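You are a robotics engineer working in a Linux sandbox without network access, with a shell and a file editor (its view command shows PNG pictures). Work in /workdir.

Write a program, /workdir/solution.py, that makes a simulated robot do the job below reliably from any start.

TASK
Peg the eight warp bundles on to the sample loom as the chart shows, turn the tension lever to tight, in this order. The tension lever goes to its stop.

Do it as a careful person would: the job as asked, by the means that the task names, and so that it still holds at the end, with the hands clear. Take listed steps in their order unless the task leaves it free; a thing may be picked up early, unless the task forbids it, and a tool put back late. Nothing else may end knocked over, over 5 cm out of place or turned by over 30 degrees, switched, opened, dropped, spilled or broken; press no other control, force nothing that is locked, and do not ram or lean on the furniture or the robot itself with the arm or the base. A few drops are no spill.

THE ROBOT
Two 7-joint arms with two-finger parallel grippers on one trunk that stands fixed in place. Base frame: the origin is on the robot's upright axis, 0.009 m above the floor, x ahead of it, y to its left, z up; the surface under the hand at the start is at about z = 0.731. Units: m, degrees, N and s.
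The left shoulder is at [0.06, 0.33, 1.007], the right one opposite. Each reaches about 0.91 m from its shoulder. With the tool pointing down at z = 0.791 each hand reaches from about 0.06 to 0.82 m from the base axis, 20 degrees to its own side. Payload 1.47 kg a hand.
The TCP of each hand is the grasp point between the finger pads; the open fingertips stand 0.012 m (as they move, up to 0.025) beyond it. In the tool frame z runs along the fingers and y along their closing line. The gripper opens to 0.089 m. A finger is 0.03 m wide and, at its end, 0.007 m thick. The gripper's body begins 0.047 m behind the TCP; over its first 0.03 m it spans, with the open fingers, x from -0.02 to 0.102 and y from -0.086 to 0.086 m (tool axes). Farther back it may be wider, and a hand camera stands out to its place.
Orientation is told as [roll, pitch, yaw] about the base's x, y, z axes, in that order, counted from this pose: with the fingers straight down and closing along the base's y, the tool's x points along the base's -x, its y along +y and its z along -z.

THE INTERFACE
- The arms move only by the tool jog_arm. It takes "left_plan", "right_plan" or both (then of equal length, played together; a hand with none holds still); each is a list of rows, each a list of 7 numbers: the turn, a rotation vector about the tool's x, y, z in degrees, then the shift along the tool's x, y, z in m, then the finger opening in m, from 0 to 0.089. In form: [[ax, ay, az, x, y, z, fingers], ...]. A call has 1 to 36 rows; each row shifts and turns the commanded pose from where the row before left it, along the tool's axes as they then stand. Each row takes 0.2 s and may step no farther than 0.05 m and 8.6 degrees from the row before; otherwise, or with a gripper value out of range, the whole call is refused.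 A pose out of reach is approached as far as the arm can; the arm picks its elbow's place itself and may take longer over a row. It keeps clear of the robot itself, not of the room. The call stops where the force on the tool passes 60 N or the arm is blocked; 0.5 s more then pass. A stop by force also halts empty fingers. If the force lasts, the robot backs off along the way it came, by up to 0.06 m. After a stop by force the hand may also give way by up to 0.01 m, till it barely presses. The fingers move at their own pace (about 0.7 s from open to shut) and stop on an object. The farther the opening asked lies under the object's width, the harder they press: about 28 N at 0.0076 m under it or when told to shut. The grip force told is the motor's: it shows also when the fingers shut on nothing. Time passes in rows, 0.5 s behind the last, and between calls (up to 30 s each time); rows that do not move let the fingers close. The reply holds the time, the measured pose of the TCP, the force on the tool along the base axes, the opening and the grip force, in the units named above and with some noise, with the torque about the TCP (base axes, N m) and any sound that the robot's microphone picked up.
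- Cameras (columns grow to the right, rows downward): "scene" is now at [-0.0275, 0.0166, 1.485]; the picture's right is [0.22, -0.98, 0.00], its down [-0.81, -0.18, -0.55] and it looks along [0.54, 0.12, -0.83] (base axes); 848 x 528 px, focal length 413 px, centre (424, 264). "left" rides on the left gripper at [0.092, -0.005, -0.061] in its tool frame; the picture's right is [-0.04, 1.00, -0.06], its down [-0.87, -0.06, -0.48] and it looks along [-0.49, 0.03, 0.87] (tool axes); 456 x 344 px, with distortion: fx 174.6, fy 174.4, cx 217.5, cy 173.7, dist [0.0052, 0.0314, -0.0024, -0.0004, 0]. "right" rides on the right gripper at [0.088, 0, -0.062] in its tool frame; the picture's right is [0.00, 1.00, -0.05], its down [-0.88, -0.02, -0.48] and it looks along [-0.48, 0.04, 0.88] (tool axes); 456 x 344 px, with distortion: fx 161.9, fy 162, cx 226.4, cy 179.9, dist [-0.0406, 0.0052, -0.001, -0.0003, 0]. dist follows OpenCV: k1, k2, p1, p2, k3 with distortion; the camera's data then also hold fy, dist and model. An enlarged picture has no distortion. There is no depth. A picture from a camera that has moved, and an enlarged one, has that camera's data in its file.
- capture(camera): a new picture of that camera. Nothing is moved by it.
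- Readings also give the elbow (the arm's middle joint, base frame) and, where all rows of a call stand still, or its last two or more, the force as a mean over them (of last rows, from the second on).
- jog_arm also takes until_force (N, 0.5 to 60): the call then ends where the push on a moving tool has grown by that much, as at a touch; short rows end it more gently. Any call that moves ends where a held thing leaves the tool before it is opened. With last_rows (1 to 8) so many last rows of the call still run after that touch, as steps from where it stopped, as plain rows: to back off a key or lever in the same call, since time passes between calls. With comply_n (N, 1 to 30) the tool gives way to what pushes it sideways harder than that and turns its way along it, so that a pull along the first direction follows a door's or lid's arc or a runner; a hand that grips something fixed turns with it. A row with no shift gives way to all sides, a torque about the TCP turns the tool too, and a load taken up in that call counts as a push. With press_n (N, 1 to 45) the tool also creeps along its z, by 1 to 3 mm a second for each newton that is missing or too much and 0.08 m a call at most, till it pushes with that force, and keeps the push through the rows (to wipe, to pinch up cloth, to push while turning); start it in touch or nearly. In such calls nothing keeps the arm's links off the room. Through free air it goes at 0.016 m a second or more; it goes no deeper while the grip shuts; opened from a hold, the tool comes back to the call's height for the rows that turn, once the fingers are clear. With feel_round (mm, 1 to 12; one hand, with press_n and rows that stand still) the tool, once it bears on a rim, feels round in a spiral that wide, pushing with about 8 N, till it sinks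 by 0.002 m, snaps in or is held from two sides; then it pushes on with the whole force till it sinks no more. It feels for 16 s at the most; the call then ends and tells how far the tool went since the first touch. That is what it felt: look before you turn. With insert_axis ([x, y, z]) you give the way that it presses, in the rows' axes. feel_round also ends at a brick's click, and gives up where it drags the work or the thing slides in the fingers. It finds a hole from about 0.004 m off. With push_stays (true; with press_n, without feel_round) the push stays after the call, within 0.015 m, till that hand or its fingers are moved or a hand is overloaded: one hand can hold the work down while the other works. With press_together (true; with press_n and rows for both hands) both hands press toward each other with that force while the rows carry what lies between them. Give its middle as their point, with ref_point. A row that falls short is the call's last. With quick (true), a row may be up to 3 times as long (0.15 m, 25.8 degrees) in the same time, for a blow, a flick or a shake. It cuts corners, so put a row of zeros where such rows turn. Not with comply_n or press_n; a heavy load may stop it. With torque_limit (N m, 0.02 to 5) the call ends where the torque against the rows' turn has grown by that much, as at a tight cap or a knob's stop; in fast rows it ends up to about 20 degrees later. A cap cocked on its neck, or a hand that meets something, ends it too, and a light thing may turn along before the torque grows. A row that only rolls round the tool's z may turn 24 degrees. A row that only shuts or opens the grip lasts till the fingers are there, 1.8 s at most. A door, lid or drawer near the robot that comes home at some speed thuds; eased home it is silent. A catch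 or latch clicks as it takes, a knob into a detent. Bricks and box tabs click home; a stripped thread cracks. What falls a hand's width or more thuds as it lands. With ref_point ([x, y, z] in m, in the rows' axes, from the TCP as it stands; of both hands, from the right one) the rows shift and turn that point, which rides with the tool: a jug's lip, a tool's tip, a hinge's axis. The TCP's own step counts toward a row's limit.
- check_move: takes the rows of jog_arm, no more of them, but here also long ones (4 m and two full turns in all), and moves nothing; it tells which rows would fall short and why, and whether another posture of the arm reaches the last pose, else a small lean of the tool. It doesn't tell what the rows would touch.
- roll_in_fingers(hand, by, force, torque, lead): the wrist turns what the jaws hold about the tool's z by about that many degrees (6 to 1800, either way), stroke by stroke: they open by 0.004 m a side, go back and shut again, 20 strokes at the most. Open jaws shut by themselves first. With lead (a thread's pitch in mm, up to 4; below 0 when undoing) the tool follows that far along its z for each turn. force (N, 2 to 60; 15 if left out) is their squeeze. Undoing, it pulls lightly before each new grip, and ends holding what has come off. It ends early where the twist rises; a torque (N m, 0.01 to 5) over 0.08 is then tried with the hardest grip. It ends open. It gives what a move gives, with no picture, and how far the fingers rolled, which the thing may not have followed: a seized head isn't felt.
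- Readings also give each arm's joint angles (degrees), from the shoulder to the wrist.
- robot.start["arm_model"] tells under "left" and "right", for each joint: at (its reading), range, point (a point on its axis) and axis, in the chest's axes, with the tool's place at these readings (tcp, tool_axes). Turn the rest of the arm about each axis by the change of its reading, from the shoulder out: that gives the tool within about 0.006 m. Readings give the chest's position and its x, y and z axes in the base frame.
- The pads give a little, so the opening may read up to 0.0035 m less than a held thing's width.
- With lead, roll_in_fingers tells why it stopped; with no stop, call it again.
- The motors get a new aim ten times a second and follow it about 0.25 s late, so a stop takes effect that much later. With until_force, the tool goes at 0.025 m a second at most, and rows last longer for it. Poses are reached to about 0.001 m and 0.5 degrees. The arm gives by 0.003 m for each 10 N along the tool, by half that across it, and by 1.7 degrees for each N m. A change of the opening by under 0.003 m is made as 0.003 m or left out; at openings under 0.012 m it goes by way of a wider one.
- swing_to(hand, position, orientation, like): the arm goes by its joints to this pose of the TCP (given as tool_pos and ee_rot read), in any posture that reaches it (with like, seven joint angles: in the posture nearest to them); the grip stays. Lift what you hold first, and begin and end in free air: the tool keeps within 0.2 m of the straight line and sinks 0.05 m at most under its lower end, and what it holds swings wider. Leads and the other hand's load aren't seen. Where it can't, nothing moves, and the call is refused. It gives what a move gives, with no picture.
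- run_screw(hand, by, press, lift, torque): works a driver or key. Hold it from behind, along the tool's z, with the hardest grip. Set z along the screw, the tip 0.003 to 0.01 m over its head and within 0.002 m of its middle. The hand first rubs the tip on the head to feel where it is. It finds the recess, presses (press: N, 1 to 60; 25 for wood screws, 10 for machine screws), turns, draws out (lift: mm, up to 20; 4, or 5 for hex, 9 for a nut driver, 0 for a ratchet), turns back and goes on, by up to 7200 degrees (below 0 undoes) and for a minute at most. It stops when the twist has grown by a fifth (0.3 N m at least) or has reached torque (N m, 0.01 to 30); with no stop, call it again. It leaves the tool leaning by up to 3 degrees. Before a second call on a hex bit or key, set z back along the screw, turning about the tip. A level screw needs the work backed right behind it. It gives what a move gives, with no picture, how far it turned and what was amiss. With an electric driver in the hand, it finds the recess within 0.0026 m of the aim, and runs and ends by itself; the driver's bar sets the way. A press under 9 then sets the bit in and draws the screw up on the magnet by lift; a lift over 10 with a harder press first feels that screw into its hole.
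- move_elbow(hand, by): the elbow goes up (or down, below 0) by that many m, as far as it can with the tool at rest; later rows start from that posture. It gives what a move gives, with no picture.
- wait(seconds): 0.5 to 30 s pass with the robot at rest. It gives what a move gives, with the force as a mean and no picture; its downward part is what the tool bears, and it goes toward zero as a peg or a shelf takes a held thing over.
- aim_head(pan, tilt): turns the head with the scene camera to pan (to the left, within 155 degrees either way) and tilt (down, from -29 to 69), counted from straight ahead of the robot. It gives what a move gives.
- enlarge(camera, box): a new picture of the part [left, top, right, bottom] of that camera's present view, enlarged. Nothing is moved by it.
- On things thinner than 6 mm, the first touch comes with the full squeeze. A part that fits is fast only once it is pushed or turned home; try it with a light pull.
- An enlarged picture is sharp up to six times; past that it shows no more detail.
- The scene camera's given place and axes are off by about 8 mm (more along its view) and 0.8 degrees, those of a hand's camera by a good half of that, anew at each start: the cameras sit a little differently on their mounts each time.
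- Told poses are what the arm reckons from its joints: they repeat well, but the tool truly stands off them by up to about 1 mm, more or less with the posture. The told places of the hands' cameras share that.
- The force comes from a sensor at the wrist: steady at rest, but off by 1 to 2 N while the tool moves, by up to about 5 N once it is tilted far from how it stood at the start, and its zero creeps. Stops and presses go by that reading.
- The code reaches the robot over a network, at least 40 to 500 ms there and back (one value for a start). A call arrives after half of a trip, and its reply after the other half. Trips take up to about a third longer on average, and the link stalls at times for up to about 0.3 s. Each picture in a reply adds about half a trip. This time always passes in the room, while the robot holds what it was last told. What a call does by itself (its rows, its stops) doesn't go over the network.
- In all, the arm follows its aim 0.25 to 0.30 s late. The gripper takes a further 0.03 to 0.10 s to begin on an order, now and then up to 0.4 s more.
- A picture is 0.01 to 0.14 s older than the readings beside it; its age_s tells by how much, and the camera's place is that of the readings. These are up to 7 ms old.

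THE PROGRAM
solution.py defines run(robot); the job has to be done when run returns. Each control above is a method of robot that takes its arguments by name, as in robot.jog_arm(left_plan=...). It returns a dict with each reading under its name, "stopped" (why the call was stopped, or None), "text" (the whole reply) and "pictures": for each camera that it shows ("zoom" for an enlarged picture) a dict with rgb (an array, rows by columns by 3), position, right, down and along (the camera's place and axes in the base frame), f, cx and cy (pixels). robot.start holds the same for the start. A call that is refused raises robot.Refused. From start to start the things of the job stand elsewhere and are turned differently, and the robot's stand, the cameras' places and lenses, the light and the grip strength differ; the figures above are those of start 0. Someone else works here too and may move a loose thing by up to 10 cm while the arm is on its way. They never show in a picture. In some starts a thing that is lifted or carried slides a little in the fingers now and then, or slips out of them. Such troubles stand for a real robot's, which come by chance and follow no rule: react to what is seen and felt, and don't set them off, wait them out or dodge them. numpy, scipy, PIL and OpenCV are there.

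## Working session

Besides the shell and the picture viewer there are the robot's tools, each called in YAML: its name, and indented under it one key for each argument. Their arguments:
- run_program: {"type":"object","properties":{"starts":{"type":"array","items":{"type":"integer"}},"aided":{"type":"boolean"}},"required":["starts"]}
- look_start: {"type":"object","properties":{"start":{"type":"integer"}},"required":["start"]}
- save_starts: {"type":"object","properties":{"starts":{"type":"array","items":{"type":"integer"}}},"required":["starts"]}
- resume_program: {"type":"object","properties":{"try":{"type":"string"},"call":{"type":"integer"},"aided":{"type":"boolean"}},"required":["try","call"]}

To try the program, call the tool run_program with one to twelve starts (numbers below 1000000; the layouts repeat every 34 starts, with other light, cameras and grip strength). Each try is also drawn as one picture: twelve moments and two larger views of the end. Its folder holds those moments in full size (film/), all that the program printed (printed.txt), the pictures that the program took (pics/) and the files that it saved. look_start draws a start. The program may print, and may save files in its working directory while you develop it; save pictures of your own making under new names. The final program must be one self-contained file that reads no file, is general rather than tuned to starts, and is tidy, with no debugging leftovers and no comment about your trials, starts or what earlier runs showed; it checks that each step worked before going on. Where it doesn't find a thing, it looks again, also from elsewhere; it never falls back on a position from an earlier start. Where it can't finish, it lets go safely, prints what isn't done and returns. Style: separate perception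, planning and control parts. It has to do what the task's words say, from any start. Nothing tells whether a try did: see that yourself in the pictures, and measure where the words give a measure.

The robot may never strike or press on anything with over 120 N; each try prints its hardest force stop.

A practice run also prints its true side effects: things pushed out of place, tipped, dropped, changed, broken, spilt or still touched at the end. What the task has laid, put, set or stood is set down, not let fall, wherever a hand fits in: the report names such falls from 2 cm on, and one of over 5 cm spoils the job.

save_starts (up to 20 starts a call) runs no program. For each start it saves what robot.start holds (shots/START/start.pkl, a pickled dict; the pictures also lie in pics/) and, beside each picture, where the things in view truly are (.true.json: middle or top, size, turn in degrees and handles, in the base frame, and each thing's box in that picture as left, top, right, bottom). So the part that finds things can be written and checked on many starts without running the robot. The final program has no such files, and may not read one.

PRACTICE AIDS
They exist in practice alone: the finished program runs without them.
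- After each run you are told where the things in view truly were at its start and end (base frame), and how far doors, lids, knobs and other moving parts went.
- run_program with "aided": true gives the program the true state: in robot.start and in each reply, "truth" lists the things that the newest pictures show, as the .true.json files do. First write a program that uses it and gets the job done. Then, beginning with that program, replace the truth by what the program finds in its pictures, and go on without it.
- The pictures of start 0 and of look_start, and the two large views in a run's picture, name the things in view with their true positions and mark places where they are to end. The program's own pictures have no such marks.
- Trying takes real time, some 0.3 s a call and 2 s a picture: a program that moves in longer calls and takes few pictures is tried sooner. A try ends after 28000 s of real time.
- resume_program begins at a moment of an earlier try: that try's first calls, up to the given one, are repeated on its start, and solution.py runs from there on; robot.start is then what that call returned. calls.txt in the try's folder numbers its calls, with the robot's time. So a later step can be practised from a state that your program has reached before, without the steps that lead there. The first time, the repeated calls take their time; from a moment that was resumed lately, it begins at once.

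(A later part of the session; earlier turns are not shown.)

```bash
cd /workdir && cat src/o_poses.py src/p_rig.py src/q_setup.py
```

```text
# ======================================================================================
# Planning: a bundle between two hands, and the lever
# ======================================================================================

HELD = Peg(np.array([-0.0105, 0.0, 0.039]), turn(Y, -20.0) @ Z)   # in tool axes: a peg held ready for its hole


def inward(side, elevation, roll):
    """Tool axes that point toward the other hand's side; the camera is on top at roll 0 and below at -180."""
    return turn(X, -side * elevation) @ axes_from(-side * Y, Z) @ turn(Z, side * roll)


def attitude(side, pose):
    """The elevation and roll of a tool that points inward."""
    elevation = heading([-side * pose[1, 2], pose[2, 2]])
    roll = side * heading(inward(side, elevation, 0.0).T @ pose[:3, 0])
    return np.array([elevation, wrap(roll + 90.0) - 90.0])


def bringing(held_point, place, axes):
    """The tool pose with these axes that has a point of what it holds at this place."""
    return pose_of(place - axes @ held_point, axes)


def is_ready(held):
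    """Whether a peg held like this can be pressed into its hole."""
    off = held.at(HEAD_MIDDLE) - HELD.at(HEAD_MIDDLE)
    return angle_between(held.axis, HELD.axis) < 19.0 and abs(off[0]) < 0.007 and -0.007 < off[2] < 0.009


def station_top(loom, hands):
    """Where a bundle is held up for its pegs to be caught: beside the loom, with room for an arm below it."""
    x, y, z = loom.point(0.09, -0.28, 0.69)
    for top in np.linspace([max(x, 0.45), max(y, -0.14), z], [0.45, -0.05, z], 9):
        if all(hand.kinematics.ease(bringing([0.03, 0.0, 0.015], top, inward(hand.side, 0.0, -180.0))) > 15.0 for hand in hands):
            break
    return top


def within_reach(kinematics, pose):
    """The pose, with the tool leaning outward as far as the arm needs to reach it."""
    hinge = np.cross(pose[:3, 3] - kinematics.shoulder, Z)
    choices = [pose_of(pose[:3, 3], turn(hinge, lean) @ pose[:3, :3]) for lean in range(0, 70, 6)]
    return next((choice for choice in choices if kinematics.ease(choice) > 12.0), pose)


def passing_path(side, pose, held, place, final_attitude, bulge):
    """Poses that take a held peg's cord end to this place, bowing out to the hand's own side."""
    band, first = held.at(BAND), attitude(side, pose)
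    start = apply(pose, band)
    return [bringing(band, start + share * (place - start) + side * bulge * np.sin(np.pi * share) * Y,
                     inward(side, *(first + share * (final_attitude - first)))) for share in np.linspace(0.125, 1.0, 8)]


def catching_pose(side, peg):
    elevation = np.clip(heading([-side * peg.axis[1], peg.axis[2]]) - 20.0, 56.0, 77.0)
    return bringing(HELD.at(HEAD_MIDDLE), peg.at(HEAD_MIDDLE), inward(side, elevation, -180.0))


@dataclass
class Socket:
    """A hole, the yaw with which a hand comes to it, and whether a peg was heard to go home in it."""
    hole: np.ndarray
    yaw: float
    has_clicked: bool = False

    def pose(self, side, held, offset):
        """The tool pose that has the held peg upright, with its tip so far from the hole's mouth."""
        axes = turn(Z, self.yaw) @ inward(side, -70.0, 0.0)
        pin = axes @ held.axis
        return bringing(held.at(PIN_TIP), self.hole + offset, turn(np.cross(pin, -Z), angle_between(pin, -Z)) @ axes)


def share_out(hands, loom, lane):
    """For each hand its socket in this lane, such that both arms are at ease."""
    def best(hand, bar):
        sockets = {lean: Socket(loom.holes[bar, lane], loom.yaw + hand.side * lean) for lean in (0, 10, 20, 30)}
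        return max(((min(hand.kinematics.ease(socket.pose(hand.side, hand.held, 0.08 * Z)), 30.0) - lean / 2, socket)
                    for lean, socket in sockets.items()), key=lambda choice: choice[0])

    plans = [[best(hand, bar) for hand, bar in zip(hands, bars)] for bars in ((BACK, APRON), (APRON, BACK))]
    plan = max(plans, key=lambda choices: min(ease for ease, _ in choices))
    return {hand: socket for hand, (_, socket) in zip(hands, plan)}


def lever_pose(loom, angle, back=0.0):
    """The tool pose that holds the lever's knob end-on."""
    return loom.frame @ pose_of(LEVER_PIVOT, turn(Y, angle)) @ pose_of((KNOB_MIDDLE + 0.006 + back) * Z, FINGERS_DOWN)


# ======================================================================================
# Control: moving and looking
# ======================================================================================

WIDE_OPEN = 0.089
MOST_ROWS = 36
ARM_GIVE = np.array([0.00015, 0.00015, 0.0003])   # per newton, with the fingers down
SWING_ROWS = 5                     # as long as one swing of a peg on its cord
CLEAR_SIGHT = turn(Y, -19.0) @ Z   # in tool axes: where the hand camera sees past the fingers


class Trouble(Exception):
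    """A step did not work."""


def insist(condition, complaint):
    if not condition:
        raise Trouble(complaint)


def attempt(action, *arguments):
    """Whether the action worked; if not, the reason is printed."""
    try:
        action(*arguments)
    except Trouble as trouble:
        print(f"Setback: {trouble}.")
        return False
    return True


def pace(rows, steady):
    """The share of a move that is done after each of at least so many rows.

    A steady move speeds up and slows down over one swing of a hanging peg, and so leaves it at rest.
    """
    count = int(rows) + 1
    speeds = np.convolve(np.ones(count + -count % SWING_ROWS), np.ones(SWING_ROWS)) if steady else np.ones(count)
    return np.cumsum(speeds) / speeds.sum()


class Hand:
    """One arm with its gripper and camera."""

    def __init__(self, rig, name):
        self.rig, self.name = rig, name
        self.side = 1.0 if name == "left" else -1.0
        start = rig.robot.start
        chest = pose_of(start["chest position"], np.array(start["chest axes"]).T)
        self.kinematics = Kinematics(start["arm_model"][name], chest)
        self.lens = start["pictures"][name]
        self.told_mount = inverse(self.pose) @ camera_pose(self.lens)
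        self.correction, self.gains = np.eye(4), np.ones(3)
        self.aim = self.pose
        self.opening = min(self.width, WIDE_OPEN)
        self.held = None

    def reading(self, name):
        return np.array(self.rig.readings[f"{self.name}_{name}"], float)

    @property
    def pose(self):
        axes = Rotation.from_euler("xyz", self.reading("ee_rot"), degrees=True).as_matrix() @ FINGERS_DOWN
        return pose_of(self.reading("tool_pos"), axes)

    @property
    def width(self):
        return float(self.reading("gripper_width"))

    @property
    def force(self):
        return self.reading("force")

    @property
    def has_peg(self):
        """Whether the fingers are shut on a peg, across it or from end to end."""
        return bool(self.held) and self.opening == 0.0 and (0.012 < self.width < 0.0178 or 0.040 < self.width < 0.051)

    @property
    def joints(self):
        return self.reading("joint angles")

    @property
    def mount(self):
        return self.told_mount @ self.correction

    @property
    def other(self):
        return self.rig.right if self is self.rig.left else self.rig.left

    def move(self, *poses, opening=None, **options):
        if opening is not None:
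            self.opening = opening
        return self.rig.move({self: poses}, **options)

    def grip(self, opening):
        return self.move(self.aim, opening=opening)

    def let_go(self, opening):
        self.held = None
        self.grip(opening)

    def posture(self, goal):
        joints = self.kinematics.elbow_up(goal)
        if joints is None:
            raise Trouble(f"the {self.name} hand cannot reach {np.round(goal[:3, 3], 2)}")
        return joints

    def swing(self, goal):
        """Go briskly through free air, and end with the elbow up."""
        joints, angles = self.posture(goal), roll_pitch_yaw(goal[:3, :3] @ FINGERS_DOWN.T)
        try:
            reply = self.rig.call("swing_to", hand=self.name, position=goal[:3, 3].tolist(),
                                  orientation=angles.tolist(), like=joints.tolist())
        except Trouble:
            arrived = self.carry(goal)
        else:
            self.aim = goal
            arrived = self.arrived(reply)
        if not arrived:
            raise Trouble(f"the {self.name} arm was stopped on its way")

    def carry(self, goal):
        """Go steadily, with the wrist on a straight line and the tool turning the way round that the joints allow."""
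        first, last, to_wrist = self.joints, self.posture(goal), pose_of(self.kinematics.wrist)

        def axes(share):
            return self.kinematics.forward(first + share * (last - first))[0][:3, :3]

        def on_way(share):
            rest = blend(*ends, share)
            return pose_of(rest[:3, 3], axes(share) @ rest[:3, :3]) @ inverse(to_wrist)

        ends = [pose_of((pose @ to_wrist)[:3, 3], axes(share).T @ pose[:3, :3]) for share, pose in enumerate((self.aim, goal))]
        tenths = [inverse(on_way(k / 10)) @ on_way(k / 10 + 0.1) for k in range(10)]
        rows = 10 * max(max(norm(way[:3, 3]) / 0.04, norm(rotvec(way[:3, :3])) / 7.5) for way in tenths)
        return self.move(*map(on_way, pace(rows, steady=True)))

    def feel_toward(self, goal, step, free_force, most):
        """Go toward the goal in single short steps till the load passes the most; returns whether it did."""
        origin = self.aim
        for share in pace(norm(goal[:3, 3] - origin[:3, 3]) / step, steady=False):
            self.move(blend(origin, goal, share), loaded=True)
            if norm(self.force - free_force) > most:
                return True
        return False

    def relax(self, free_force):
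        """Give way till the tool bears next to no load."""
        for _ in range(5):
            load = self.force - free_force
            if norm(load) < 3.5:
                break
            self.move(shifted(self.aim, load * ARM_GIVE), loaded=True)

    def arrived(self, reply, loaded=False):
        """Whether the tool is where it was sent. Later moves go on from where it is.

        Under load the arm gives: it then stands off its aim without having failed, and keeps that aim.
        """
        if loaded and not reply["stopped"]:
            return True
        there, self.aim = self.is_at(self.aim), self.pose
        return there and not reply["stopped"]

    def is_at(self, goal):
        off = inverse(goal) @ self.pose
        return norm(off[:3, 3]) < 0.008 and norm(rotvec(off[:3, :3])) < 4.0

    def bearing(self, target):
        return heading(target - self.kinematics.shoulder)

    def viewpoint(self, target, distance, yaw, tilt=0.0, toward=0.0):
        """The tool pose that shows the target from this distance, looking down but for a tilt toward a heading."""
        axes = turn(turn(Z, toward) @ Y, -tilt) @ turn(Z, yaw) @ turn(Y, 19.0) @ FINGERS_DOWN
        return pose_of(target - axes @ (self.mount[:3, 3] + distance * CLEAR_SIGHT), axes)

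    def box_round(self, points):
        """The part of the camera's own picture that holds these points."""
        lens = self.lens
        local = apply(inverse(self.pose @ self.mount), np.reshape(points, (-1, 3)))
        flat = np.clip(local[:, :2] / np.maximum(local[:, 2:], 1e-3), -1.7, 1.7)
        squared = np.minimum(norm(flat) ** 2, 2.0)[:, None]
        k1, k2 = lens.get("dist", [0.0, 0.0])[:2]
        pixels = lens["f"] * flat * (1 + k1 * squared + k2 * squared ** 2) + [lens["cx"], lens["cy"]]
        size = np.array(lens["rgb"].shape[1::-1])
        low = np.clip(pixels.min(0), 0, size - 40)
        return np.r_[low, np.clip(pixels.max(0), low + 40, size)]

    def enlarge(self, box):
        picture = self.rig.call("enlarge", camera=self.name, box=[int(round(b)) for b in box])["pictures"]["zoom"]
        view = view_of(picture)
        return view.seen_from(view.pose @ self.correction)

    def look(self, points, margin=0.0):
        """An enlarged picture of these points and a margin round them."""
        around = np.reshape(points, (-1, 1, 3)) + margin * np.vstack([np.eye(3), -np.eye(3)])
        return self.enlarge(self.box_round(around))

    def look_sharply(self, points):
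        """A picture of these points, put together from enlargements of its quarters."""
        left, top, right, bottom = box = self.box_round(points)
        x, y = (left + right) / 2, (top + bottom) / 2
        return stitch(self.enlarge(box), [self.enlarge([a, c, b, d]) for a, b in ((left, x + 2), (x - 2, right))
                                          for c, d in ((top, y + 2), (y - 2, bottom))])


class Rig:
    """The robot with its two hands and its latest readings."""

    def __init__(self, robot):
        self.robot = robot
        self.readings, self.clicks = robot.start, 0
        self.left, self.right = self.hands = Hand(self, "left"), Hand(self, "right")

    def call(self, control, **arguments):
        try:
            reply = getattr(self.robot, control)(**arguments)
        except self.robot.Refused as refusal:
            raise Trouble(f"{control} was refused: {refusal}") from refusal
        if "left_tool_pos" in reply:
            self.readings = reply
        self.clicks += any(line.startswith("heard") and ("snap" in line or "click" in line)
                           for line in reply["text"].splitlines())
        return reply

    def wait(self, seconds):
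        return self.call("wait", seconds=seconds)

    def move(self, paths, step=0.045, swivel=8.0, steady=False, loaded=False, **options):
        """Take the hands through their poses together, in rows of at most this step and swivel.

        Returns whether all arrived.
        """
        tracks = {hand: [hand.aim] for hand in paths}
        for goals in zip(*paths.values()):
            legs = [(track, track[-1], goal) for track, goal in zip(tracks.values(), goals)]
            ways = [inverse(origin) @ goal for _, origin, goal in legs]
            rows = max(max(norm(way[:3, 3]) / step, norm(rotvec(way[:3, :3])) / swivel) for way in ways)
            for track, origin, goal in legs:
                track += [blend(origin, goal, share) for share in pace(rows, steady)]
        for first in range(0, len(next(iter(tracks.values()))) - 1, MOST_ROWS):
            plans = {}
            for hand, track in tracks.items():
                part = track[first:first + MOST_ROWS + 1]
                ways = [inverse(a) @ b for a, b in zip(part, part[1:])]
                plans[f"{hand.name}_plan"] = [np.r_[rotvec(w[:3, :3]), w[:3, 3], hand.opening].tolist() for w in ways]
            reply = self.call("jog_arm", **plans, **options)
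            for hand, track in tracks.items():
                hand.aim = track[:first + MOST_ROWS + 1][-1]
            if not all([hand.arrived(reply, loaded) for hand in tracks]):
                return False
        return True


# ======================================================================================
# Control: getting to know the workplace
# ======================================================================================

def park(hand):
    goal = pose_of([0.42, 0.04 + 0.40 * hand.side, 1.10], turn(Z, -60.0 * hand.side) @ FINGERS_DOWN)
    if not hand.is_at(goal):
        hand.swing(goal)
    if hand.opening < 0.08 and not hand.has_peg:
        hand.let_go(WIDE_OPEN)


def locate_loom(rig):
    park(rig.right)
    for x, y, distance, tilt in ((0.5, 0.08, 0.40, 0), (0.5, 0.08, 0.33, 20), (0.5, -0.1, 0.38, 10),
                                 (0.5, 0.26, 0.38, 10), (0.62, 0.08, 0.38, 25)):
        middle = np.array([x, y, ROUGH_BAR_HEIGHT])
        rig.left.swing(rig.left.viewpoint(middle, distance, -80.0, tilt))
        loom = find_loom(rig.left.look(middle, 0.27), middle)
        if loom is not None:
            return loom
    raise Trouble("the loom was not found")


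def measure_loom(rig, loom):
    """Sight the holes from many sides, which also tells how each camera sits on its hand."""
    middle = loom.holes.mean((0, 1))
    sightings, miss = {hand: [] for hand in rig.hands}, np.inf
    for hand in rig.hands:
        park(hand.other)
        for distance, yaw, tilt, sway in ((0.25, 35, 30, 0), (0.22, 70, 35, -60), (0.34, 100, 25, 0), (0.22, 130, 30, 70),
                                          (0.21, 185, 0, 0), (0.25, 110, 10, 0), (0.28, 60, 15, -30), (0.23, 90, 20, 30)):
            bearing = hand.bearing(middle)
            goal = hand.viewpoint(middle, distance, bearing - hand.side * yaw, tilt, bearing + hand.side * sway)
            if len(sightings[hand]) == 5 or hand.kinematics.elbow_up(goal) is None:
                continue
            hand.swing(goal)
            view = hand.look(loom.holes, 0.025)
            found = sight_holes(view, loom)
            if len(found) >= 6:
                sightings[hand].append((view.seen_from(view.pose @ inverse(hand.correction)), found))
                loom, corrections, miss = adjust(loom, sightings)
                for camera, correction in corrections.items():
                    camera.correction = correction
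    if miss > 0.001 or min(map(len, sightings.values())) < 3:
        raise Trouble("the loom's holes could not be measured")
    return loom


def study_chart(hand, loom):
    """The colours of the lanes, from the chart that stands behind the loom."""
    for y, distance, tilt, yaw in ((0.32, 0.42, 50, 70), (0.36, 0.46, 58, 90), (0.22, 0.42, 45, 60),
                                   (0.0, 0.50, 55, 70), (-0.25, 0.55, 60, 70)):
        target = loom.point(0.40, y, 0.04)
        goal = hand.viewpoint(target, distance, hand.bearing(target) - hand.side * yaw, tilt, hand.bearing(target))
        if hand.kinematics.elbow_up(goal) is None:
            continue
        hand.swing(goal)
        wide = hand.look(target, 0.3)
        for outline in list(ladders(wide))[::3]:
            palette = read_chart(hand.look(wide.eye + distance * wide.rays(outline), 0.03))
            if palette is not None:
                return palette
    raise Trouble("the chart could not be read")
```

```bash
cd /workdir && cat src/r_fetch.py src/t_job.py
```

```text
# ======================================================================================
# Control: fetching bundles from the table
# ======================================================================================

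# In the loom's frame: x and y looked at, half the width seen, distance, tilt, heading of the tilt.
LOOKOUTS = ((0.12, -0.35, 0.27, 0.44, 0, 0), (0.12, 0.35, 0.27, 0.44, 0, 0), (0.12, 0.01, 0.22, 0.42, 0, 0),
            (0.14, -0.01, 0.17, 0.33, 30, 0), (0.25, -0.22, 0.22, 0.40, 8, 0), (0.25, 0.22, 0.22, 0.42, 8, 0),
            (-0.02, -0.20, 0.20, 0.36, 15, 45), (-0.02, 0.20, 0.20, 0.36, 15, -45),
            (0.12, -0.55, 0.25, 0.42, 10, -90), (0.12, 0.55, 0.25, 0.42, 25, 90))
CARRY_HEIGHT = 0.36


class Table:
    """Finds the loose bundles, lifts the one that comes off most easily, and lays bundles down."""

    def __init__(self, rig, loom, palette, strung):
        self.rig, self.loom, self.palette, self.strung = rig, loom, palette, strung
        self.boards, self.pale = {}, np.zeros(PLAN.shape[:2], bool)
        self.sightings = {}
        self.failures = []

    def hand_for(self, y):
        return self.rig.left if y > 0.0 else self.rig.right

    @property
    def bundles(self):
        return sum(self.sightings.values(), [])

    def cords(self, but_lane=None):
        return np.vstack([np.empty((0, 3))] + [bundle.cord[bundle.shows] for bundle in self.bundles if bundle.lane != but_lane])

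    def terrain(self, but_peg=None, but_cord=None):
        heights = np.maximum(ground_heights(self.boards.values()), obstacle_heights(self.loom, self.pale, self.strung))
        pegs = [peg for bundle in self.bundles for peg in bundle.pegs if not but_peg or peg.gap(but_peg) > 0.012]
        return Terrain(heights, pegs, self.cords(but_cord))

    def forget(self, lane=None):
        """Drop what was seen along with this lane's bundle, or everything."""
        self.sightings = {lookout: bundles for lookout, bundles in self.sightings.items()
                          if lane is not None and all(bundle.lane != lane for bundle in bundles)}

    def look_out(self, hand, x, y, half, distance, tilt=0, toward=0):
        """A view of this part of the table and the pegs that lie there."""
        loom = self.loom
        goal = within_reach(hand.kinematics, hand.viewpoint(loom.point(x, y, LYING), distance,
                                                            loom.yaw - 90.0 * hand.side, tilt, loom.yaw + toward))
        if hand.has_peg:
            hand.carry(goal)
        else:
            hand.swing(goal)
            hand.grip(WIDE_OPEN)
        corners = lattice([x - half, x + half], [y - half, y + half], [LYING]).reshape(-1, 3)
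        view = hand.look_sharply(apply(loom.frame, corners)).within(loom.frame)
        pegs = find_pegs(view, footprint(corners) & (~LOOM_AREA | (abs(y) < 0.1)))
        if pegs:
            hand.gains = white_balance(view, pegs)
        return view, pegs

    def survey(self, lookout):
        hand, self.sightings[lookout] = self.hand_for(lookout[1]), []
        park(hand.other)
        view, pegs = self.look_out(hand, *lookout)
        boards, pale = find_furniture(view, pegs)
        for frame, size in boards:
            self.boards.setdefault(frame[1, 3] > 0.0, (frame, size))
        self.pale |= pale
        bundles, ground = find_bundles(view, pegs, self.palette / hand.gains), ground_heights(self.boards.values())
        for bundle in bundles:
            bundle.pegs = [settled(peg, view.eye, ground) for peg in bundle.pegs]
            bundle.cord = draped(bundle, view.eye, ground)
        self.sightings[lookout] = [bundle for bundle in bundles if bundle.lane not in self.strung]

    def surcharge(self, grasp):
        """What a grasp costs for straining the arm, and for being like those that have failed."""
        kinematics = self.hand_for(grasp.place[1]).kinematics
        for back in (APPROACH, 0.0):
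            joints = kinematics.elbow_up(self.loom.frame @ grasp.pose @ pose_of(-back * Z))
            if joints is None or min(kinematics.spare(joints), joints[3] - 10.0) < 12.0:
                return np.inf
        return abs(joints[6] - 60.0) / 500.0 + 2.0 * sum(map(grasp.is_like, self.failures))

    def best_on_peg(self, peg, allowed=lambda grasp: True):
        terrain, cords = self.terrain(but_peg=peg), self.cords()
        grasps = head_grasps(peg, terrain, cords) + end_grasps(peg, terrain, cords)
        return best_grasp(filter(allowed, grasps), terrain, self.surcharge)

    def best_on_cord(self, bundle):
        terrain = self.terrain(but_cord=bundle.lane)
        return best_grasp(cord_grasps(bundle, terrain, self.cords(bundle.lane)), terrain, self.surcharge)

    def choices(self):
        """The ways to take a bundle, each with its rank: first comes what lies in the loom, last what lies under others."""
        choices = []
        for bundle in self.bundles:
            for grasp in filter(None, [*map(self.best_on_peg, bundle.pegs), self.best_on_cord(bundle)]):
                x, y, _ = grasp.place
                urgency = runs_through_loom(bundle) * (8.0 - 20.0 * abs(x - RADDLE))
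                choices.append((grasp.cost + 4.0 * len(bundle.under) + np.sign(y) - urgency, grasp, bundle))
        return choices

    def choose(self):
        """Look beside the loom, into it if a bundle may lie there, and farther if none can be taken; then choose one."""
        for lookout in LOOKOUTS[:4]:
            all_seen = len({bundle.lane for bundle in self.bundles} | self.strung) == LANES
            if lookout not in self.sightings and (not all_seen or any(map(runs_through_loom, self.bundles))):
                attempt(self.survey, lookout)
        choices = self.choices()
        for lookout in LOOKOUTS:
            if lookout not in self.sightings and all(grasp.cost > 7.0 for _, grasp, _ in choices):
                attempt(self.survey, lookout)
                choices = self.choices()
        insist(choices, "no bundle is to be seen that can be taken")
        return min(choices, key=lambda choice: choice[0])[1:]

    def look_again(self, hand, grasp):
        """The grasp, suited to where its peg is seen from close by."""
        def level(peg):
            return [(peg.at(HEAD_MIDDLE) - grasp.place)[2] / 0.003, peg.axis[2] / 0.15]

        view = hand.look(apply(self.loom.frame, grasp.peg.ends), 0.025).within(self.loom.frame)
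        peg, share = seek_peg(view, [grasp.peg], 0.012, level)
        peg = settled(peg, view.eye, ground_heights(self.boards.values()))
        insist(share > 0.4 and peg.gap(grasp.peg) < 0.012, "the peg is no longer where it was seen")
        return (self.best_on_peg(peg, lambda other: other.pose[:3, 0] @ grasp.pose[:3, 0] > 0.6)
                or Grasp(shifted(grasp.pose, (peg.at(HEAD_MIDDLE) - grasp.place) * (X + Y)), grasp.opening, peg, grasp.cost))

    def pinch(self, hand, grasp):
        """Close the fingers on a peg or cord; returns the grasp as it was made."""
        frame = self.loom.frame
        ready = frame @ grasp.pose @ pose_of(-APPROACH * Z)
        above = within_reach(hand.kinematics, at_height(ready, frame[2, 3] + 0.18))
        park(hand.other)
        hand.opening = grasp.opening
        insist(hand.carry(above) and hand.move(ready, step=0.025), "the hand was stopped above the bundle")
        if grasp.peg:
            grasp = self.look_again(hand, grasp)
        goal = frame @ grasp.pose
        hand.move(goal @ pose_of(-(APPROACH - 0.01) * Z), opening=grasp.opening)
        free_force = hand.force
        insist(hand.move(goal @ pose_of(-0.012 * Z), step=0.005, until_force=6.0), "the fingers met something on their way down")
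        hand.feel_toward(shifted(goal, -(0.001 if grasp.peg else 0.005) * Z), 0.0035, free_force, 4.0)
        hand.relax(free_force)
        hand.grip(0.0)
        hand.relax(free_force)
        hand.held = grasp.peg and grasp.peg.moved(inverse(hand.pose) @ frame)
        if not (hand.has_peg if grasp.peg else 0.0005 < hand.width < 0.009):
            hand.let_go(grasp.opening)
            raise Trouble("the fingers did not get hold")
        return grasp

    def lift(self, hand, grasp, bundle):
        path = [within_reach(hand.kinematics, self.loom.frame @ pose) for pose in lift_path(grasp, bundle, self.terrain())]
        start = hand.pose
        if not hand.move(*path, step=0.005, until_force=9.0) and hand.width > 0.0005:
            hand.move(path[0], step=0.02)
            hand.move(start, step=0.005, until_force=5.0)
            hand.let_go(grasp.opening)
            raise Trouble("the bundle is caught on something")
        high = within_reach(hand.kinematics, at_height(hand.aim, self.loom.frame[2, 3] + CARRY_HEIGHT))
        insist(hand.width > 0.0005 and hand.move(high, step=0.025, steady=True), "the bundle slipped as it was lifted")

    def hangs_alone(self, hand, bundle):
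        """Whether the bundles that the lifted one touched still have their pegs on the table."""
        near = [other for other in self.bundles
                if other.lane != bundle.lane and cKDTree(other.cord).query(bundle.cord)[0].min() < 0.012]
        if not near:
            return True
        x, y, _ = np.vstack([other.cord for other in [bundle, *near]]).mean(0)
        view, pegs = self.look_out(hand, x, y, 0.28, 0.52)
        lanes = [nearest_lane(peg_colours(view, peg)[1], self.palette / hand.gains)[0] for peg in pegs]
        return all(lanes.count(other.lane) >= len(other.pegs) for other in near)

    def fetch(self):
        """Lift a bundle by one peg. One that is had by its cord, or takes another along, is first laid on open ground."""
        for _ in range(8):
            grasp, bundle = self.choose()
            hand = self.hand_for(grasp.place[1])
            self.failures.append(grasp)
            grasp = self.pinch(hand, grasp)
            self.lift(hand, grasp, bundle)
            if grasp.peg and self.hangs_alone(hand, bundle):
                self.failures.pop()
                self.forget(bundle.lane)
                return
            self.lay_down(hand)
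            self.forget()
        raise Trouble("no bundle could be lifted by itself")

    def lay_down(self, hand):
        """Lay out the bundle that hangs from this hand on open ground, drawing it along so that its pegs lie flat."""
        first, last = free_strip(self.terrain(), hand.side)
        axes = turn(Z, -60.0 * hand.side) @ FINGERS_DOWN
        high, *sinking, down, clear = (
            within_reach(hand.kinematics, self.loom.frame @ pose_of(first + share * (last - first) + height * Z, axes))
            for share, height in ((0.0, CARRY_HEIGHT - TABLE), (0.0, 0.28 if hand.held else 0.2), (0.7, 0.07), (1.0, 0.07),
                                  (1.0, FINGERTIP + 0.003), (1.0, 0.25)))
        hand.carry(high)
        hand.move(*sinking, step=0.015)
        hand.move(down, step=0.005, until_force=4.0)
        hand.let_go(hand.width + 0.02)
        hand.move(sinking[-1], clear, step=0.02)


# ======================================================================================
# Control: the tension lever
# ======================================================================================

def sight_lever(hand, loom):
    target = apply(loom.frame, LEVER_PIVOT + 0.045 * Z)
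    for tilt, toward in ((40, 70), (35, 45), (45, 95)):
        hand.swing(hand.viewpoint(target, 0.26, loom.yaw + 90.0, tilt, loom.yaw + toward))
        angle = lever_angle(hand.look(target, 0.09).within(loom.frame))
        if angle is not None:
            return angle
    raise Trouble("the tension lever was not found")


def pull_lever(hand, loom, angle):
    """Take the knob and turn the lever toward tight till it goes no farther. Returns the angle of its stop."""
    def reached():
        x, _, z = loom.local(hand.pose[:3, 3]) - LEVER_PIVOT
        return heading([z, x])

    hand.opening = 0.045
    insist(hand.carry(shifted(lever_pose(loom, angle, 0.08), 0.08 * Z)) and hand.move(lever_pose(loom, angle, 0.06), step=0.025)
           and hand.move(lever_pose(loom, angle), step=0.005, until_force=8.0), "the hand was stopped short of the lever")
    free_force = hand.force
    hand.grip(0.0)
    insist(0.017 < hand.width < 0.03, "the lever's knob is not in the fingers")
    angles, loads = [reached()], [0.0]
    for aim in np.arange(angle - 4.0, -80.0, -4.0):
        insist(hand.move(lever_pose(loom, aim), loaded=True), "the lever could not be turned")
        angles.append(reached())
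        loads.append(abs((hand.force - free_force) @ hand.pose[:3, 0]))
        stands = len(angles) > 3 and angles[-3] - angles[-1] < 3.5 and loads[-1] - loads[-3] > 7.0
        if stands and angles[-1] < 0.0 or loads[-1] > HARDEST_PUSH:
            break
    hand.move(lever_pose(loom, reached()), loaded=True)
    hand.grip(0.045)
    hand.move(hand.aim @ pose_of(-0.07 * Z), step=0.02)
    insist(stands and angles[-1] < 0.0, "the lever did not come to its stop")
    return angles[-1]


def tighten(rig, loom):
    hand = rig.right
    park(rig.left)
    stop = pull_lever(hand, loom, sight_lever(hand, loom))
    hand.move(shifted(hand.aim, 0.1 * Z), opening=WIDE_OPEN)
    insist(sight_lever(hand, loom) < stop + 7.0, "the lever went back from its stop")


# ======================================================================================
# The job
# ======================================================================================

MOST_SETBACKS = 8   # in a row


class Job:
    """What is known and what is done so far."""

    def __init__(self, rig):
        self.rig, self.strung, self.is_tight = rig, set(), False
        self.loom = self.palette = self.table = self.station = None

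    def next_step(self):
        if self.table is None:
            self.look_round()
        elif len(self.strung) < LANES:
            self.string_one()
        else:
            tighten(self.rig, self.loom)
            self.is_tight = True

    def look_round(self):
        self.loom = measure_loom(self.rig, locate_loom(self.rig))
        self.palette = study_chart(self.rig.left, self.loom)
        self.table = Table(self.rig, self.loom, self.palette, self.strung)
        self.station = Station(self.rig, self.loom)

    def string_one(self):
        self.table.fetch()
        for _ in range(4):
            lane = int(nearest_lane(self.station.take_both_pegs(), self.palette)[0])
            insist(lane not in self.strung, "the bundle's colour is that of a lane that is done")
            sockets = share_out(self.rig.hands, self.loom, lane)
            if peg_on(self.rig, sockets):
                are_home = [make_sure(hand, socket) for hand, socket in sockets.items()]
                self.rig.move({hand: [within_reach(hand.kinematics, shifted(hand.aim, 0.12 * (Z + hand.side * Y)))]
                               for hand in sockets})
                insist(all(are_home), f"a peg of lane {lane + 1} is not home")
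                self.strung.add(lane)
                return
        raise Trouble("the pegs did not go into their holes")

    def free_hands(self):
        """Lay down what is held, and get both hands up and empty."""
        if all(hand.has_peg for hand in self.rig.hands):
            self.station.let_hang(self.rig.left)
        for hand in sorted(self.rig.hands, key=lambda hand: hand.has_peg):
            if hand.has_peg:
                park(hand.other)
                self.table.lay_down(hand)
            withdraw(hand)
            hand.move(within_reach(hand.kinematics, at_height(hand.aim, max(hand.aim[2, 3], ROUGH_BAR_HEIGHT + 0.22))))
        if self.table:
            self.table.forget()

    def report(self):
        lanes = [str(lane + 1) for lane in range(LANES) if lane not in self.strung]
        if lanes:
            print(f"Not done: lanes {', '.join(lanes)} are not pegged on.")
        print("All bundles are pegged on and the lever is at tight." if self.is_tight else "Not done: the lever is not at tight.")


def run(robot):
    job, setbacks = Job(Rig(robot)), 0
    while not job.is_tight and setbacks < MOST_SETBACKS:
        setbacks = 0 if attempt(job.next_step) else setbacks + 1
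        if setbacks:
            attempt(job.free_hands)
    for hand in job.rig.hands:
        attempt(park, hand)
    job.report()
```

```bash
cd /workdir && cat src/s_string.py src/m_kin.py
```

```text
# ======================================================================================
# Control: getting both pegs of a bundle the right way into the hands
# ======================================================================================

def between_pads(peg):
    return [peg.at(HEAD_MIDDLE)[1] / 0.002, peg.axis[1] / 0.03]


class Station:
    """The place in free air where a bundle is passed from hand to hand."""

    def __init__(self, rig, loom):
        self.rig, self.top = rig, station_top(loom, rig.hands)
        self.length = CORD_LENGTH

    def hold_up(self, hand):
        goal = bringing(hand.held.at(BAND), self.top, inward(hand.side, 0.0, -180.0))
        if not hand.is_at(goal):
            withdraw(hand.other)
            park(hand.other)
            insist(hand.carry(goal) or not hand.has_peg, "the bundle could not be held up")
        return hand.has_peg

    def find_hanging(self, hand):
        """The peg at the cord's lower end, once it hangs still; None if it is not seen."""
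        def seek(place, reach):
            guesses = [Peg(place, Z)] + [Peg(place, turn(Z, way) @ turn(X, 16.0) @ Z) for way in range(0, 360, 45)]
            peg, share = seek_peg(hand.look(place, reach + 0.025), guesses, reach)
            return peg if share > 0.55 and norm(peg.seat - place) < 2.0 * reach else None

        recent, misses = [], 0
        for _ in range(30):
            peg = seek(recent[-1].seat if recent else self.top - (self.length - 0.06 * (misses % 3)) * Z, 0.045)
            recent, misses = (recent[-2:] + [peg], misses) if peg else ([], misses + 1)
            if misses > 8 or not hand.other.has_peg:
                return None
            if peg is None or max(peg.gap(earlier) for earlier in recent) > 0.004:
                recent = recent[-1:]
                self.rig.wait(2.3)
            elif len(recent) == 3:
                break
        return peg

    def catch(self, hand):
        """Take the hanging peg by its head, from below."""
        hand.opening, hand.held = WIDE_OPEN, None
        watch = pose_of(self.top - (self.length - 0.01) * Z + 0.09 * hand.side * Y, inward(hand.side, 0.0, -180.0))
        if not hand.carry(watch):
            return
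        peg = self.find_hanging(hand)
        if not hand.other.has_peg:
            return
        insist(peg, "the hanging peg is not to be seen")
        from_side = hand.look(peg.ends, 0.02)
        if not hand.move(catching_pose(hand.side, peg) @ pose_of(-0.04 * Z), opening=0.06):
            return
        from_below = hand.look(peg.ends, 0.02)
        closer, share = fit_peg([from_side, from_below], peg)
        peg = closer if share > 0.5 else peg
        self.length = min(norm(self.top - peg.at(BAND)), CORD_LENGTH)
        if hand.move(catching_pose(hand.side, peg), step=0.015):
            hand.grip(0.0)
            hand.held = HELD
        if not hand.has_peg:
            hand.let_go(0.06)
            hand.move(hand.aim @ pose_of(-0.05 * Z), watch)

    def pass_to(self, places, attitudes, bulge):
        return self.rig.move({hand: passing_path(hand.side, hand.aim, hand.held, places[hand], attitudes, bulge)
                              for hand in self.rig.hands}, step=0.03)

    def let_hang(self, hand):
        """Bring this hand under the other one, and leave its peg hanging there."""
        places = {hand.other: self.top, hand: self.top - (self.length - 0.025) * Z}
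        if self.pass_to(places, [0.0, -180.0], 0.3 * self.length) and hand.other.has_peg:
            hand.move(shifted(hand.aim, -0.02 * Z), step=0.005, until_force=3.0)
            if hand.other.has_peg:
                hand.let_go(hand.width + 0.014)
                hand.move(hand.aim @ pose_of(-0.07 * Z), opening=0.06, step=0.015)
                self.length = CORD_LENGTH

    def inspect(self):
        """Let each camera measure the peg in the other hand. Returns the colour of the bands; None if it failed."""
        places = {hand: self.top - 0.245 * Z + 0.045 * hand.side * Y for hand in self.rig.hands}
        if not self.pass_to(places, [-10.0, 0.0], 0.04):
            return None
        colours = []
        for hand in self.rig.hands:
            view = hand.other.look(HELD.moved(hand.pose).ends, 0.015).within(hand.pose)
            guesses = [HELD.moved(pose_of(HELD.at(HEAD_MIDDLE), turn(Y, tilt)) @ pose_of(-HELD.at(HEAD_MIDDLE)))
                       for tilt in (0, -12, 12, -25, 25)]
            peg, share = seek_peg(view, guesses, 0.014, between_pads)
            if share < 0.45:
                self.let_hang(hand)
                return None
            colours.append(peg_colours(view, peg)[1] * white_balance(view, [peg]))
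            hand.held = Peg(peg.seat * (X + Z), unit(peg.axis * (X + Z)))
        return np.mean(colours, 0)

    def take_both_pegs(self):
        """Go on until each hand has one peg ready for its hole. Returns the bundle's colour."""
        self.length = CORD_LENGTH
        for _ in range(16):
            holders = [hand for hand in self.rig.hands if hand.has_peg]
            unready = [hand for hand in holders if not is_ready(hand.held)]
            insist(holders, "the bundle slipped out of the fingers")
            if len(holders) == 1:
                if self.hold_up(holders[0]):
                    self.catch(holders[0].other)
            elif unready:
                self.let_hang(max(unready, key=lambda hand: hand.held.gap(HELD)))
            else:
                colour = self.inspect()
                if colour is not None and all(hand.has_peg and is_ready(hand.held) for hand in holders):
                    return colour
        raise Trouble("the pegs could not be taken the right way")


def withdraw(hand):
    """Draw back an empty hand that is still at its work."""
    if hand.opening < 0.08:
        hand.let_go(hand.opening or min(hand.width + 0.014, WIDE_OPEN))
        hand.move(hand.aim @ pose_of(-0.08 * Z), step=0.02)


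# ======================================================================================
# Control: pegging a bundle on to the loom
# ======================================================================================

HARDEST_PUSH = 48.0


def depth_in(hand, socket):
    return socket.hole[2] - apply(hand.pose, hand.held.at(PIN_TIP))[2]


def hover(sockets, height, spread=1.0):
    """For each hand the pose at this height over its hole, with the hands so far apart against the holes."""
    middle = np.mean([socket.hole for socket in sockets.values()], 0)
    return {hand: socket.pose(hand.side, hand.held, height * Z + (spread - 1.0) * (socket.hole - middle))
            for hand, socket in sockets.items()}


def move_over(rig, sockets, stages, **options):
    poses = [hover(sockets, *stage) for stage in stages]
    return (rig.move({hand: [stage[hand] for stage in poses] for hand in sockets}, **options)
            and all(hand.has_peg for hand in sockets))


def bring_over(rig, sockets):
    """Carry the bundle over its lane, lower its cord between the pins of the raddle, and aim each pin at its hole."""
    turning = {hand: [pose_of(pose[:3, 3] + 0.04 * hand.side * Y, inward(hand.side, -30.0, 0.0))]
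               for hand, pose in hover(sockets, 0.28, 0.6).items()}
    if not (rig.move(turning, step=0.035) and move_over(rig, sockets, [(0.15, 0.7), (0.11, 0.7)], step=0.03)
            and move_over(rig, sockets, [(0.09, 0.9), (0.06, 1.03), (0.035, 1.03)], step=0.005, until_force=7.0)):
        return False
    for hand, socket in sockets.items():
        view = hand.look([socket.hole, *hand.held.moved(hand.pose).ends], 0.012)
        hand.held, hole = refit_held(view.within(hand.pose), hand.held), centre_hole(view, socket.hole)
        if hole is not None:
            socket.hole = hole
    return move_over(rig, sockets, [(0.006, 1.03), (0.004, 1.0)], step=0.01)


def push_down(hand, free_force, most, way):
    """Push in short steps, giving way sideways, till a click, this load or the end of this way; then take the load off."""
    clicks, lowest = hand.rig.clicks, hand.pose[2, 3] - way
    for _ in range(25):
        load = hand.force - free_force
        if hand.rig.clicks > clicks or load[2] > most or hand.pose[2, 3] < lowest:
            break
        yielding = np.clip(0.5 * ARM_GIVE * (X + Y) * load, -0.0005, 0.0005)
        hand.move(shifted(hand.aim, yielding - 0.002 * Z), loaded=True)
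    hand.relax(free_force)
    return hand.rig.clicks > clicks


def enter(hand, socket, free_force):
    """Slide the pin into the mouth of its hole, trying round about if it meets the rim. Returns whether it is in."""
    around = [turn(Z, socket.yaw + way) @ (0.003 * X) for way in (90, -90, 30, -150, 150, -30)]
    for offset in [0 * X, *around]:
        hand.move(*(socket.pose(hand.side, hand.held, offset + height * Z) for height in (0.004, -0.002)), loaded=True)
        socket.has_clicked = push_down(hand, free_force, 5.0, 0.005)
        if depth_in(hand, socket) > 0.003 or not hand.has_peg:
            return hand.has_peg
        hand.move(shifted(hand.aim, 0.006 * Z))
    return False


def peg_on(rig, sockets):
    """Push both pegs in and let go of them; but lift both clear again if one does not enter. Returns whether they are in."""
    if bring_over(rig, sockets):
        free_forces = {hand: hand.force for hand in sockets}
        if all(enter(hand, socket, free_forces[hand]) for hand, socket in sockets.items()):
            for hand, socket in sockets.items():
                socket.has_clicked = socket.has_clicked or push_down(hand, free_forces[hand], HARDEST_PUSH, PIN_TIP)
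            for hand in sockets:
                hand.opening, hand.held = 0.03, None
            rig.move({hand: [hand.aim] for hand in sockets})
            rig.move({hand: [shifted(hand.aim, 0.06 * Z)] for hand in sockets}, step=0.02)
            return True
    middle = np.mean([hand.aim[:3, 3] for hand in sockets], 0)
    rig.move({hand: [shifted(hand.aim, 0.03 * Z), shifted(hand.aim, 0.1 * Z + 0.3 * (middle - hand.aim[:3, 3]))]
              for hand in sockets}, step=0.015)
    return False


def press_home(hand, socket):
    """Press on the peg's head with the shut fingers. Returns whether it clicked."""
    def tips_at(height):
        axes = turn(Z, socket.yaw) @ inward(hand.side, -80.0, 0.0)
        return bringing(FINGERTIP * Z, socket.hole + (height - HEAD_END) * Z, axes)

    hand.move(tips_at(0.04), opening=0.0, step=0.015)
    free_force = hand.force
    hand.move(tips_at(PIN_TIP), step=0.005, until_force=6.0)
    has_clicked = push_down(hand, free_force, HARDEST_PUSH, hand.pose[2, 3] - tips_at(-0.003)[2, 3])
    hand.move(tips_at(0.04), step=0.02)
    hand.grip(0.03)
    return has_clicked


def make_sure(hand, socket):
    """Whether the peg is home in the end; it is pressed again unless it has clicked and is seen to sit."""
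    def sits():
        return is_seated(hand.look(Peg(socket.hole, -Z).ends, 0.02), socket.hole)

    return socket.has_clicked and sits() or press_home(hand, socket) or socket.has_clicked or sits()


# ======================================================================================
# Planning: the arms
# ======================================================================================

class Kinematics:
    """One arm's joints, in degrees."""

    def __init__(self, model, chest):
        self.at, self.limits = np.array(model["at"]), np.array(model["range"])
        self.points = apply(chest, model["point"])
        self.axes = unit(np.array(model["axis"]) @ chest[:3, :3].T)
        self.skews = np.array([np.cross(np.eye(3), axis) for axis in self.axes])
        tool_axes = Rotation.from_matrix(np.array(model["tool_axes"]).T).as_matrix()
        self.tool = chest @ pose_of(model["tcp"], tool_axes)
        self.shoulder, self.wrist = self.points[0], apply(inverse(self.tool), self.points[5])

    def forward(self, joints):
        """The tool's pose, and a point and the direction of each joint's axis."""
        moved, points, axes = np.eye(4), [], []
        for angle, point, axis, skew in zip(np.radians(joints - self.at), self.points, self.axes, self.skews):
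            points.append(apply(moved, point))
            axes.append(moved[:3, :3] @ axis)
            turned = np.eye(3) + np.sin(angle) * skew + (1 - np.cos(angle)) * skew @ skew
            moved = moved @ pose_of(point - turned @ point, turned)
        return moved @ self.tool, np.array(points), np.array(axes)

    def solve(self, goal, joints, free=np.ones(7)):
        """The posture nearest to `joints` that reaches the goal, limits aside; None if there is none."""
        for _ in range(50):
            tool, points, axes = self.forward(joints)
            error = np.r_[goal[:3, 3] - tool[:3, 3], 0.3 * np.radians(rotvec(goal[:3, :3] @ tool[:3, :3].T))]
            if norm(error) < 3e-4:
                return joints
            jacobian = np.vstack([np.cross(axes, tool[:3, 3] - points).T, 0.3 * axes.T]) * free
            step = np.degrees(jacobian.T @ np.linalg.solve(jacobian @ jacobian.T + 2e-4 * np.eye(6), error))
            joints = joints + step * min(1.0, 20.0 / np.abs(step).max())
        return None

    def spare(self, joints):
        """How far the posture is from the nearest joint limit."""
        return np.min([joints - self.limits[:, 0], self.limits[:, 1] - joints])

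    def elbow_up(self, goal):
        """The posture with the elbow on top and the wrist bent the natural way; None if out of reach."""
        seed = np.array([0.0, 10.0, 0.0, 100.0, 0.0, 80.0, 0.0])
        facing = heading(self.forward(seed)[0][:3, 3] - self.shoulder)
        wrist = goal[:3, 3] - 0.25 * goal[:3, 2]
        seed[0] = wrap(heading(wrist - self.shoulder) - facing) * np.sign(self.axes[0, 2])
        seeds = [seed + [0, 0, 0, 0, twist, 0, 0] for twist in range(-150, 151, 50)]
        seed = max(seeds, key=lambda joints: self.forward(joints)[0][:3, 2] @ goal[:3, 2])
        tool, _, axes = self.forward(seed)
        seed[6] = heading(tool[:3, :3].T @ goal[:3, 0]) * np.sign(axes[6] @ tool[:3, 2])
        joints = self.solve(goal, seed, free=np.array([1, 1, 0, 1, 1, 1, 1]))
        if joints is None:
            return None
        joints = wrap(joints)
        return joints if self.spare(joints) > 4.0 else None

    def ease(self, goal):
        """How many degrees the arm is from a joint limit or from being stretched out at this pose."""
        joints = self.elbow_up(goal)
        return -90.0 if joints is None else min(self.spare(joints), joints[3] - 20.0)
```

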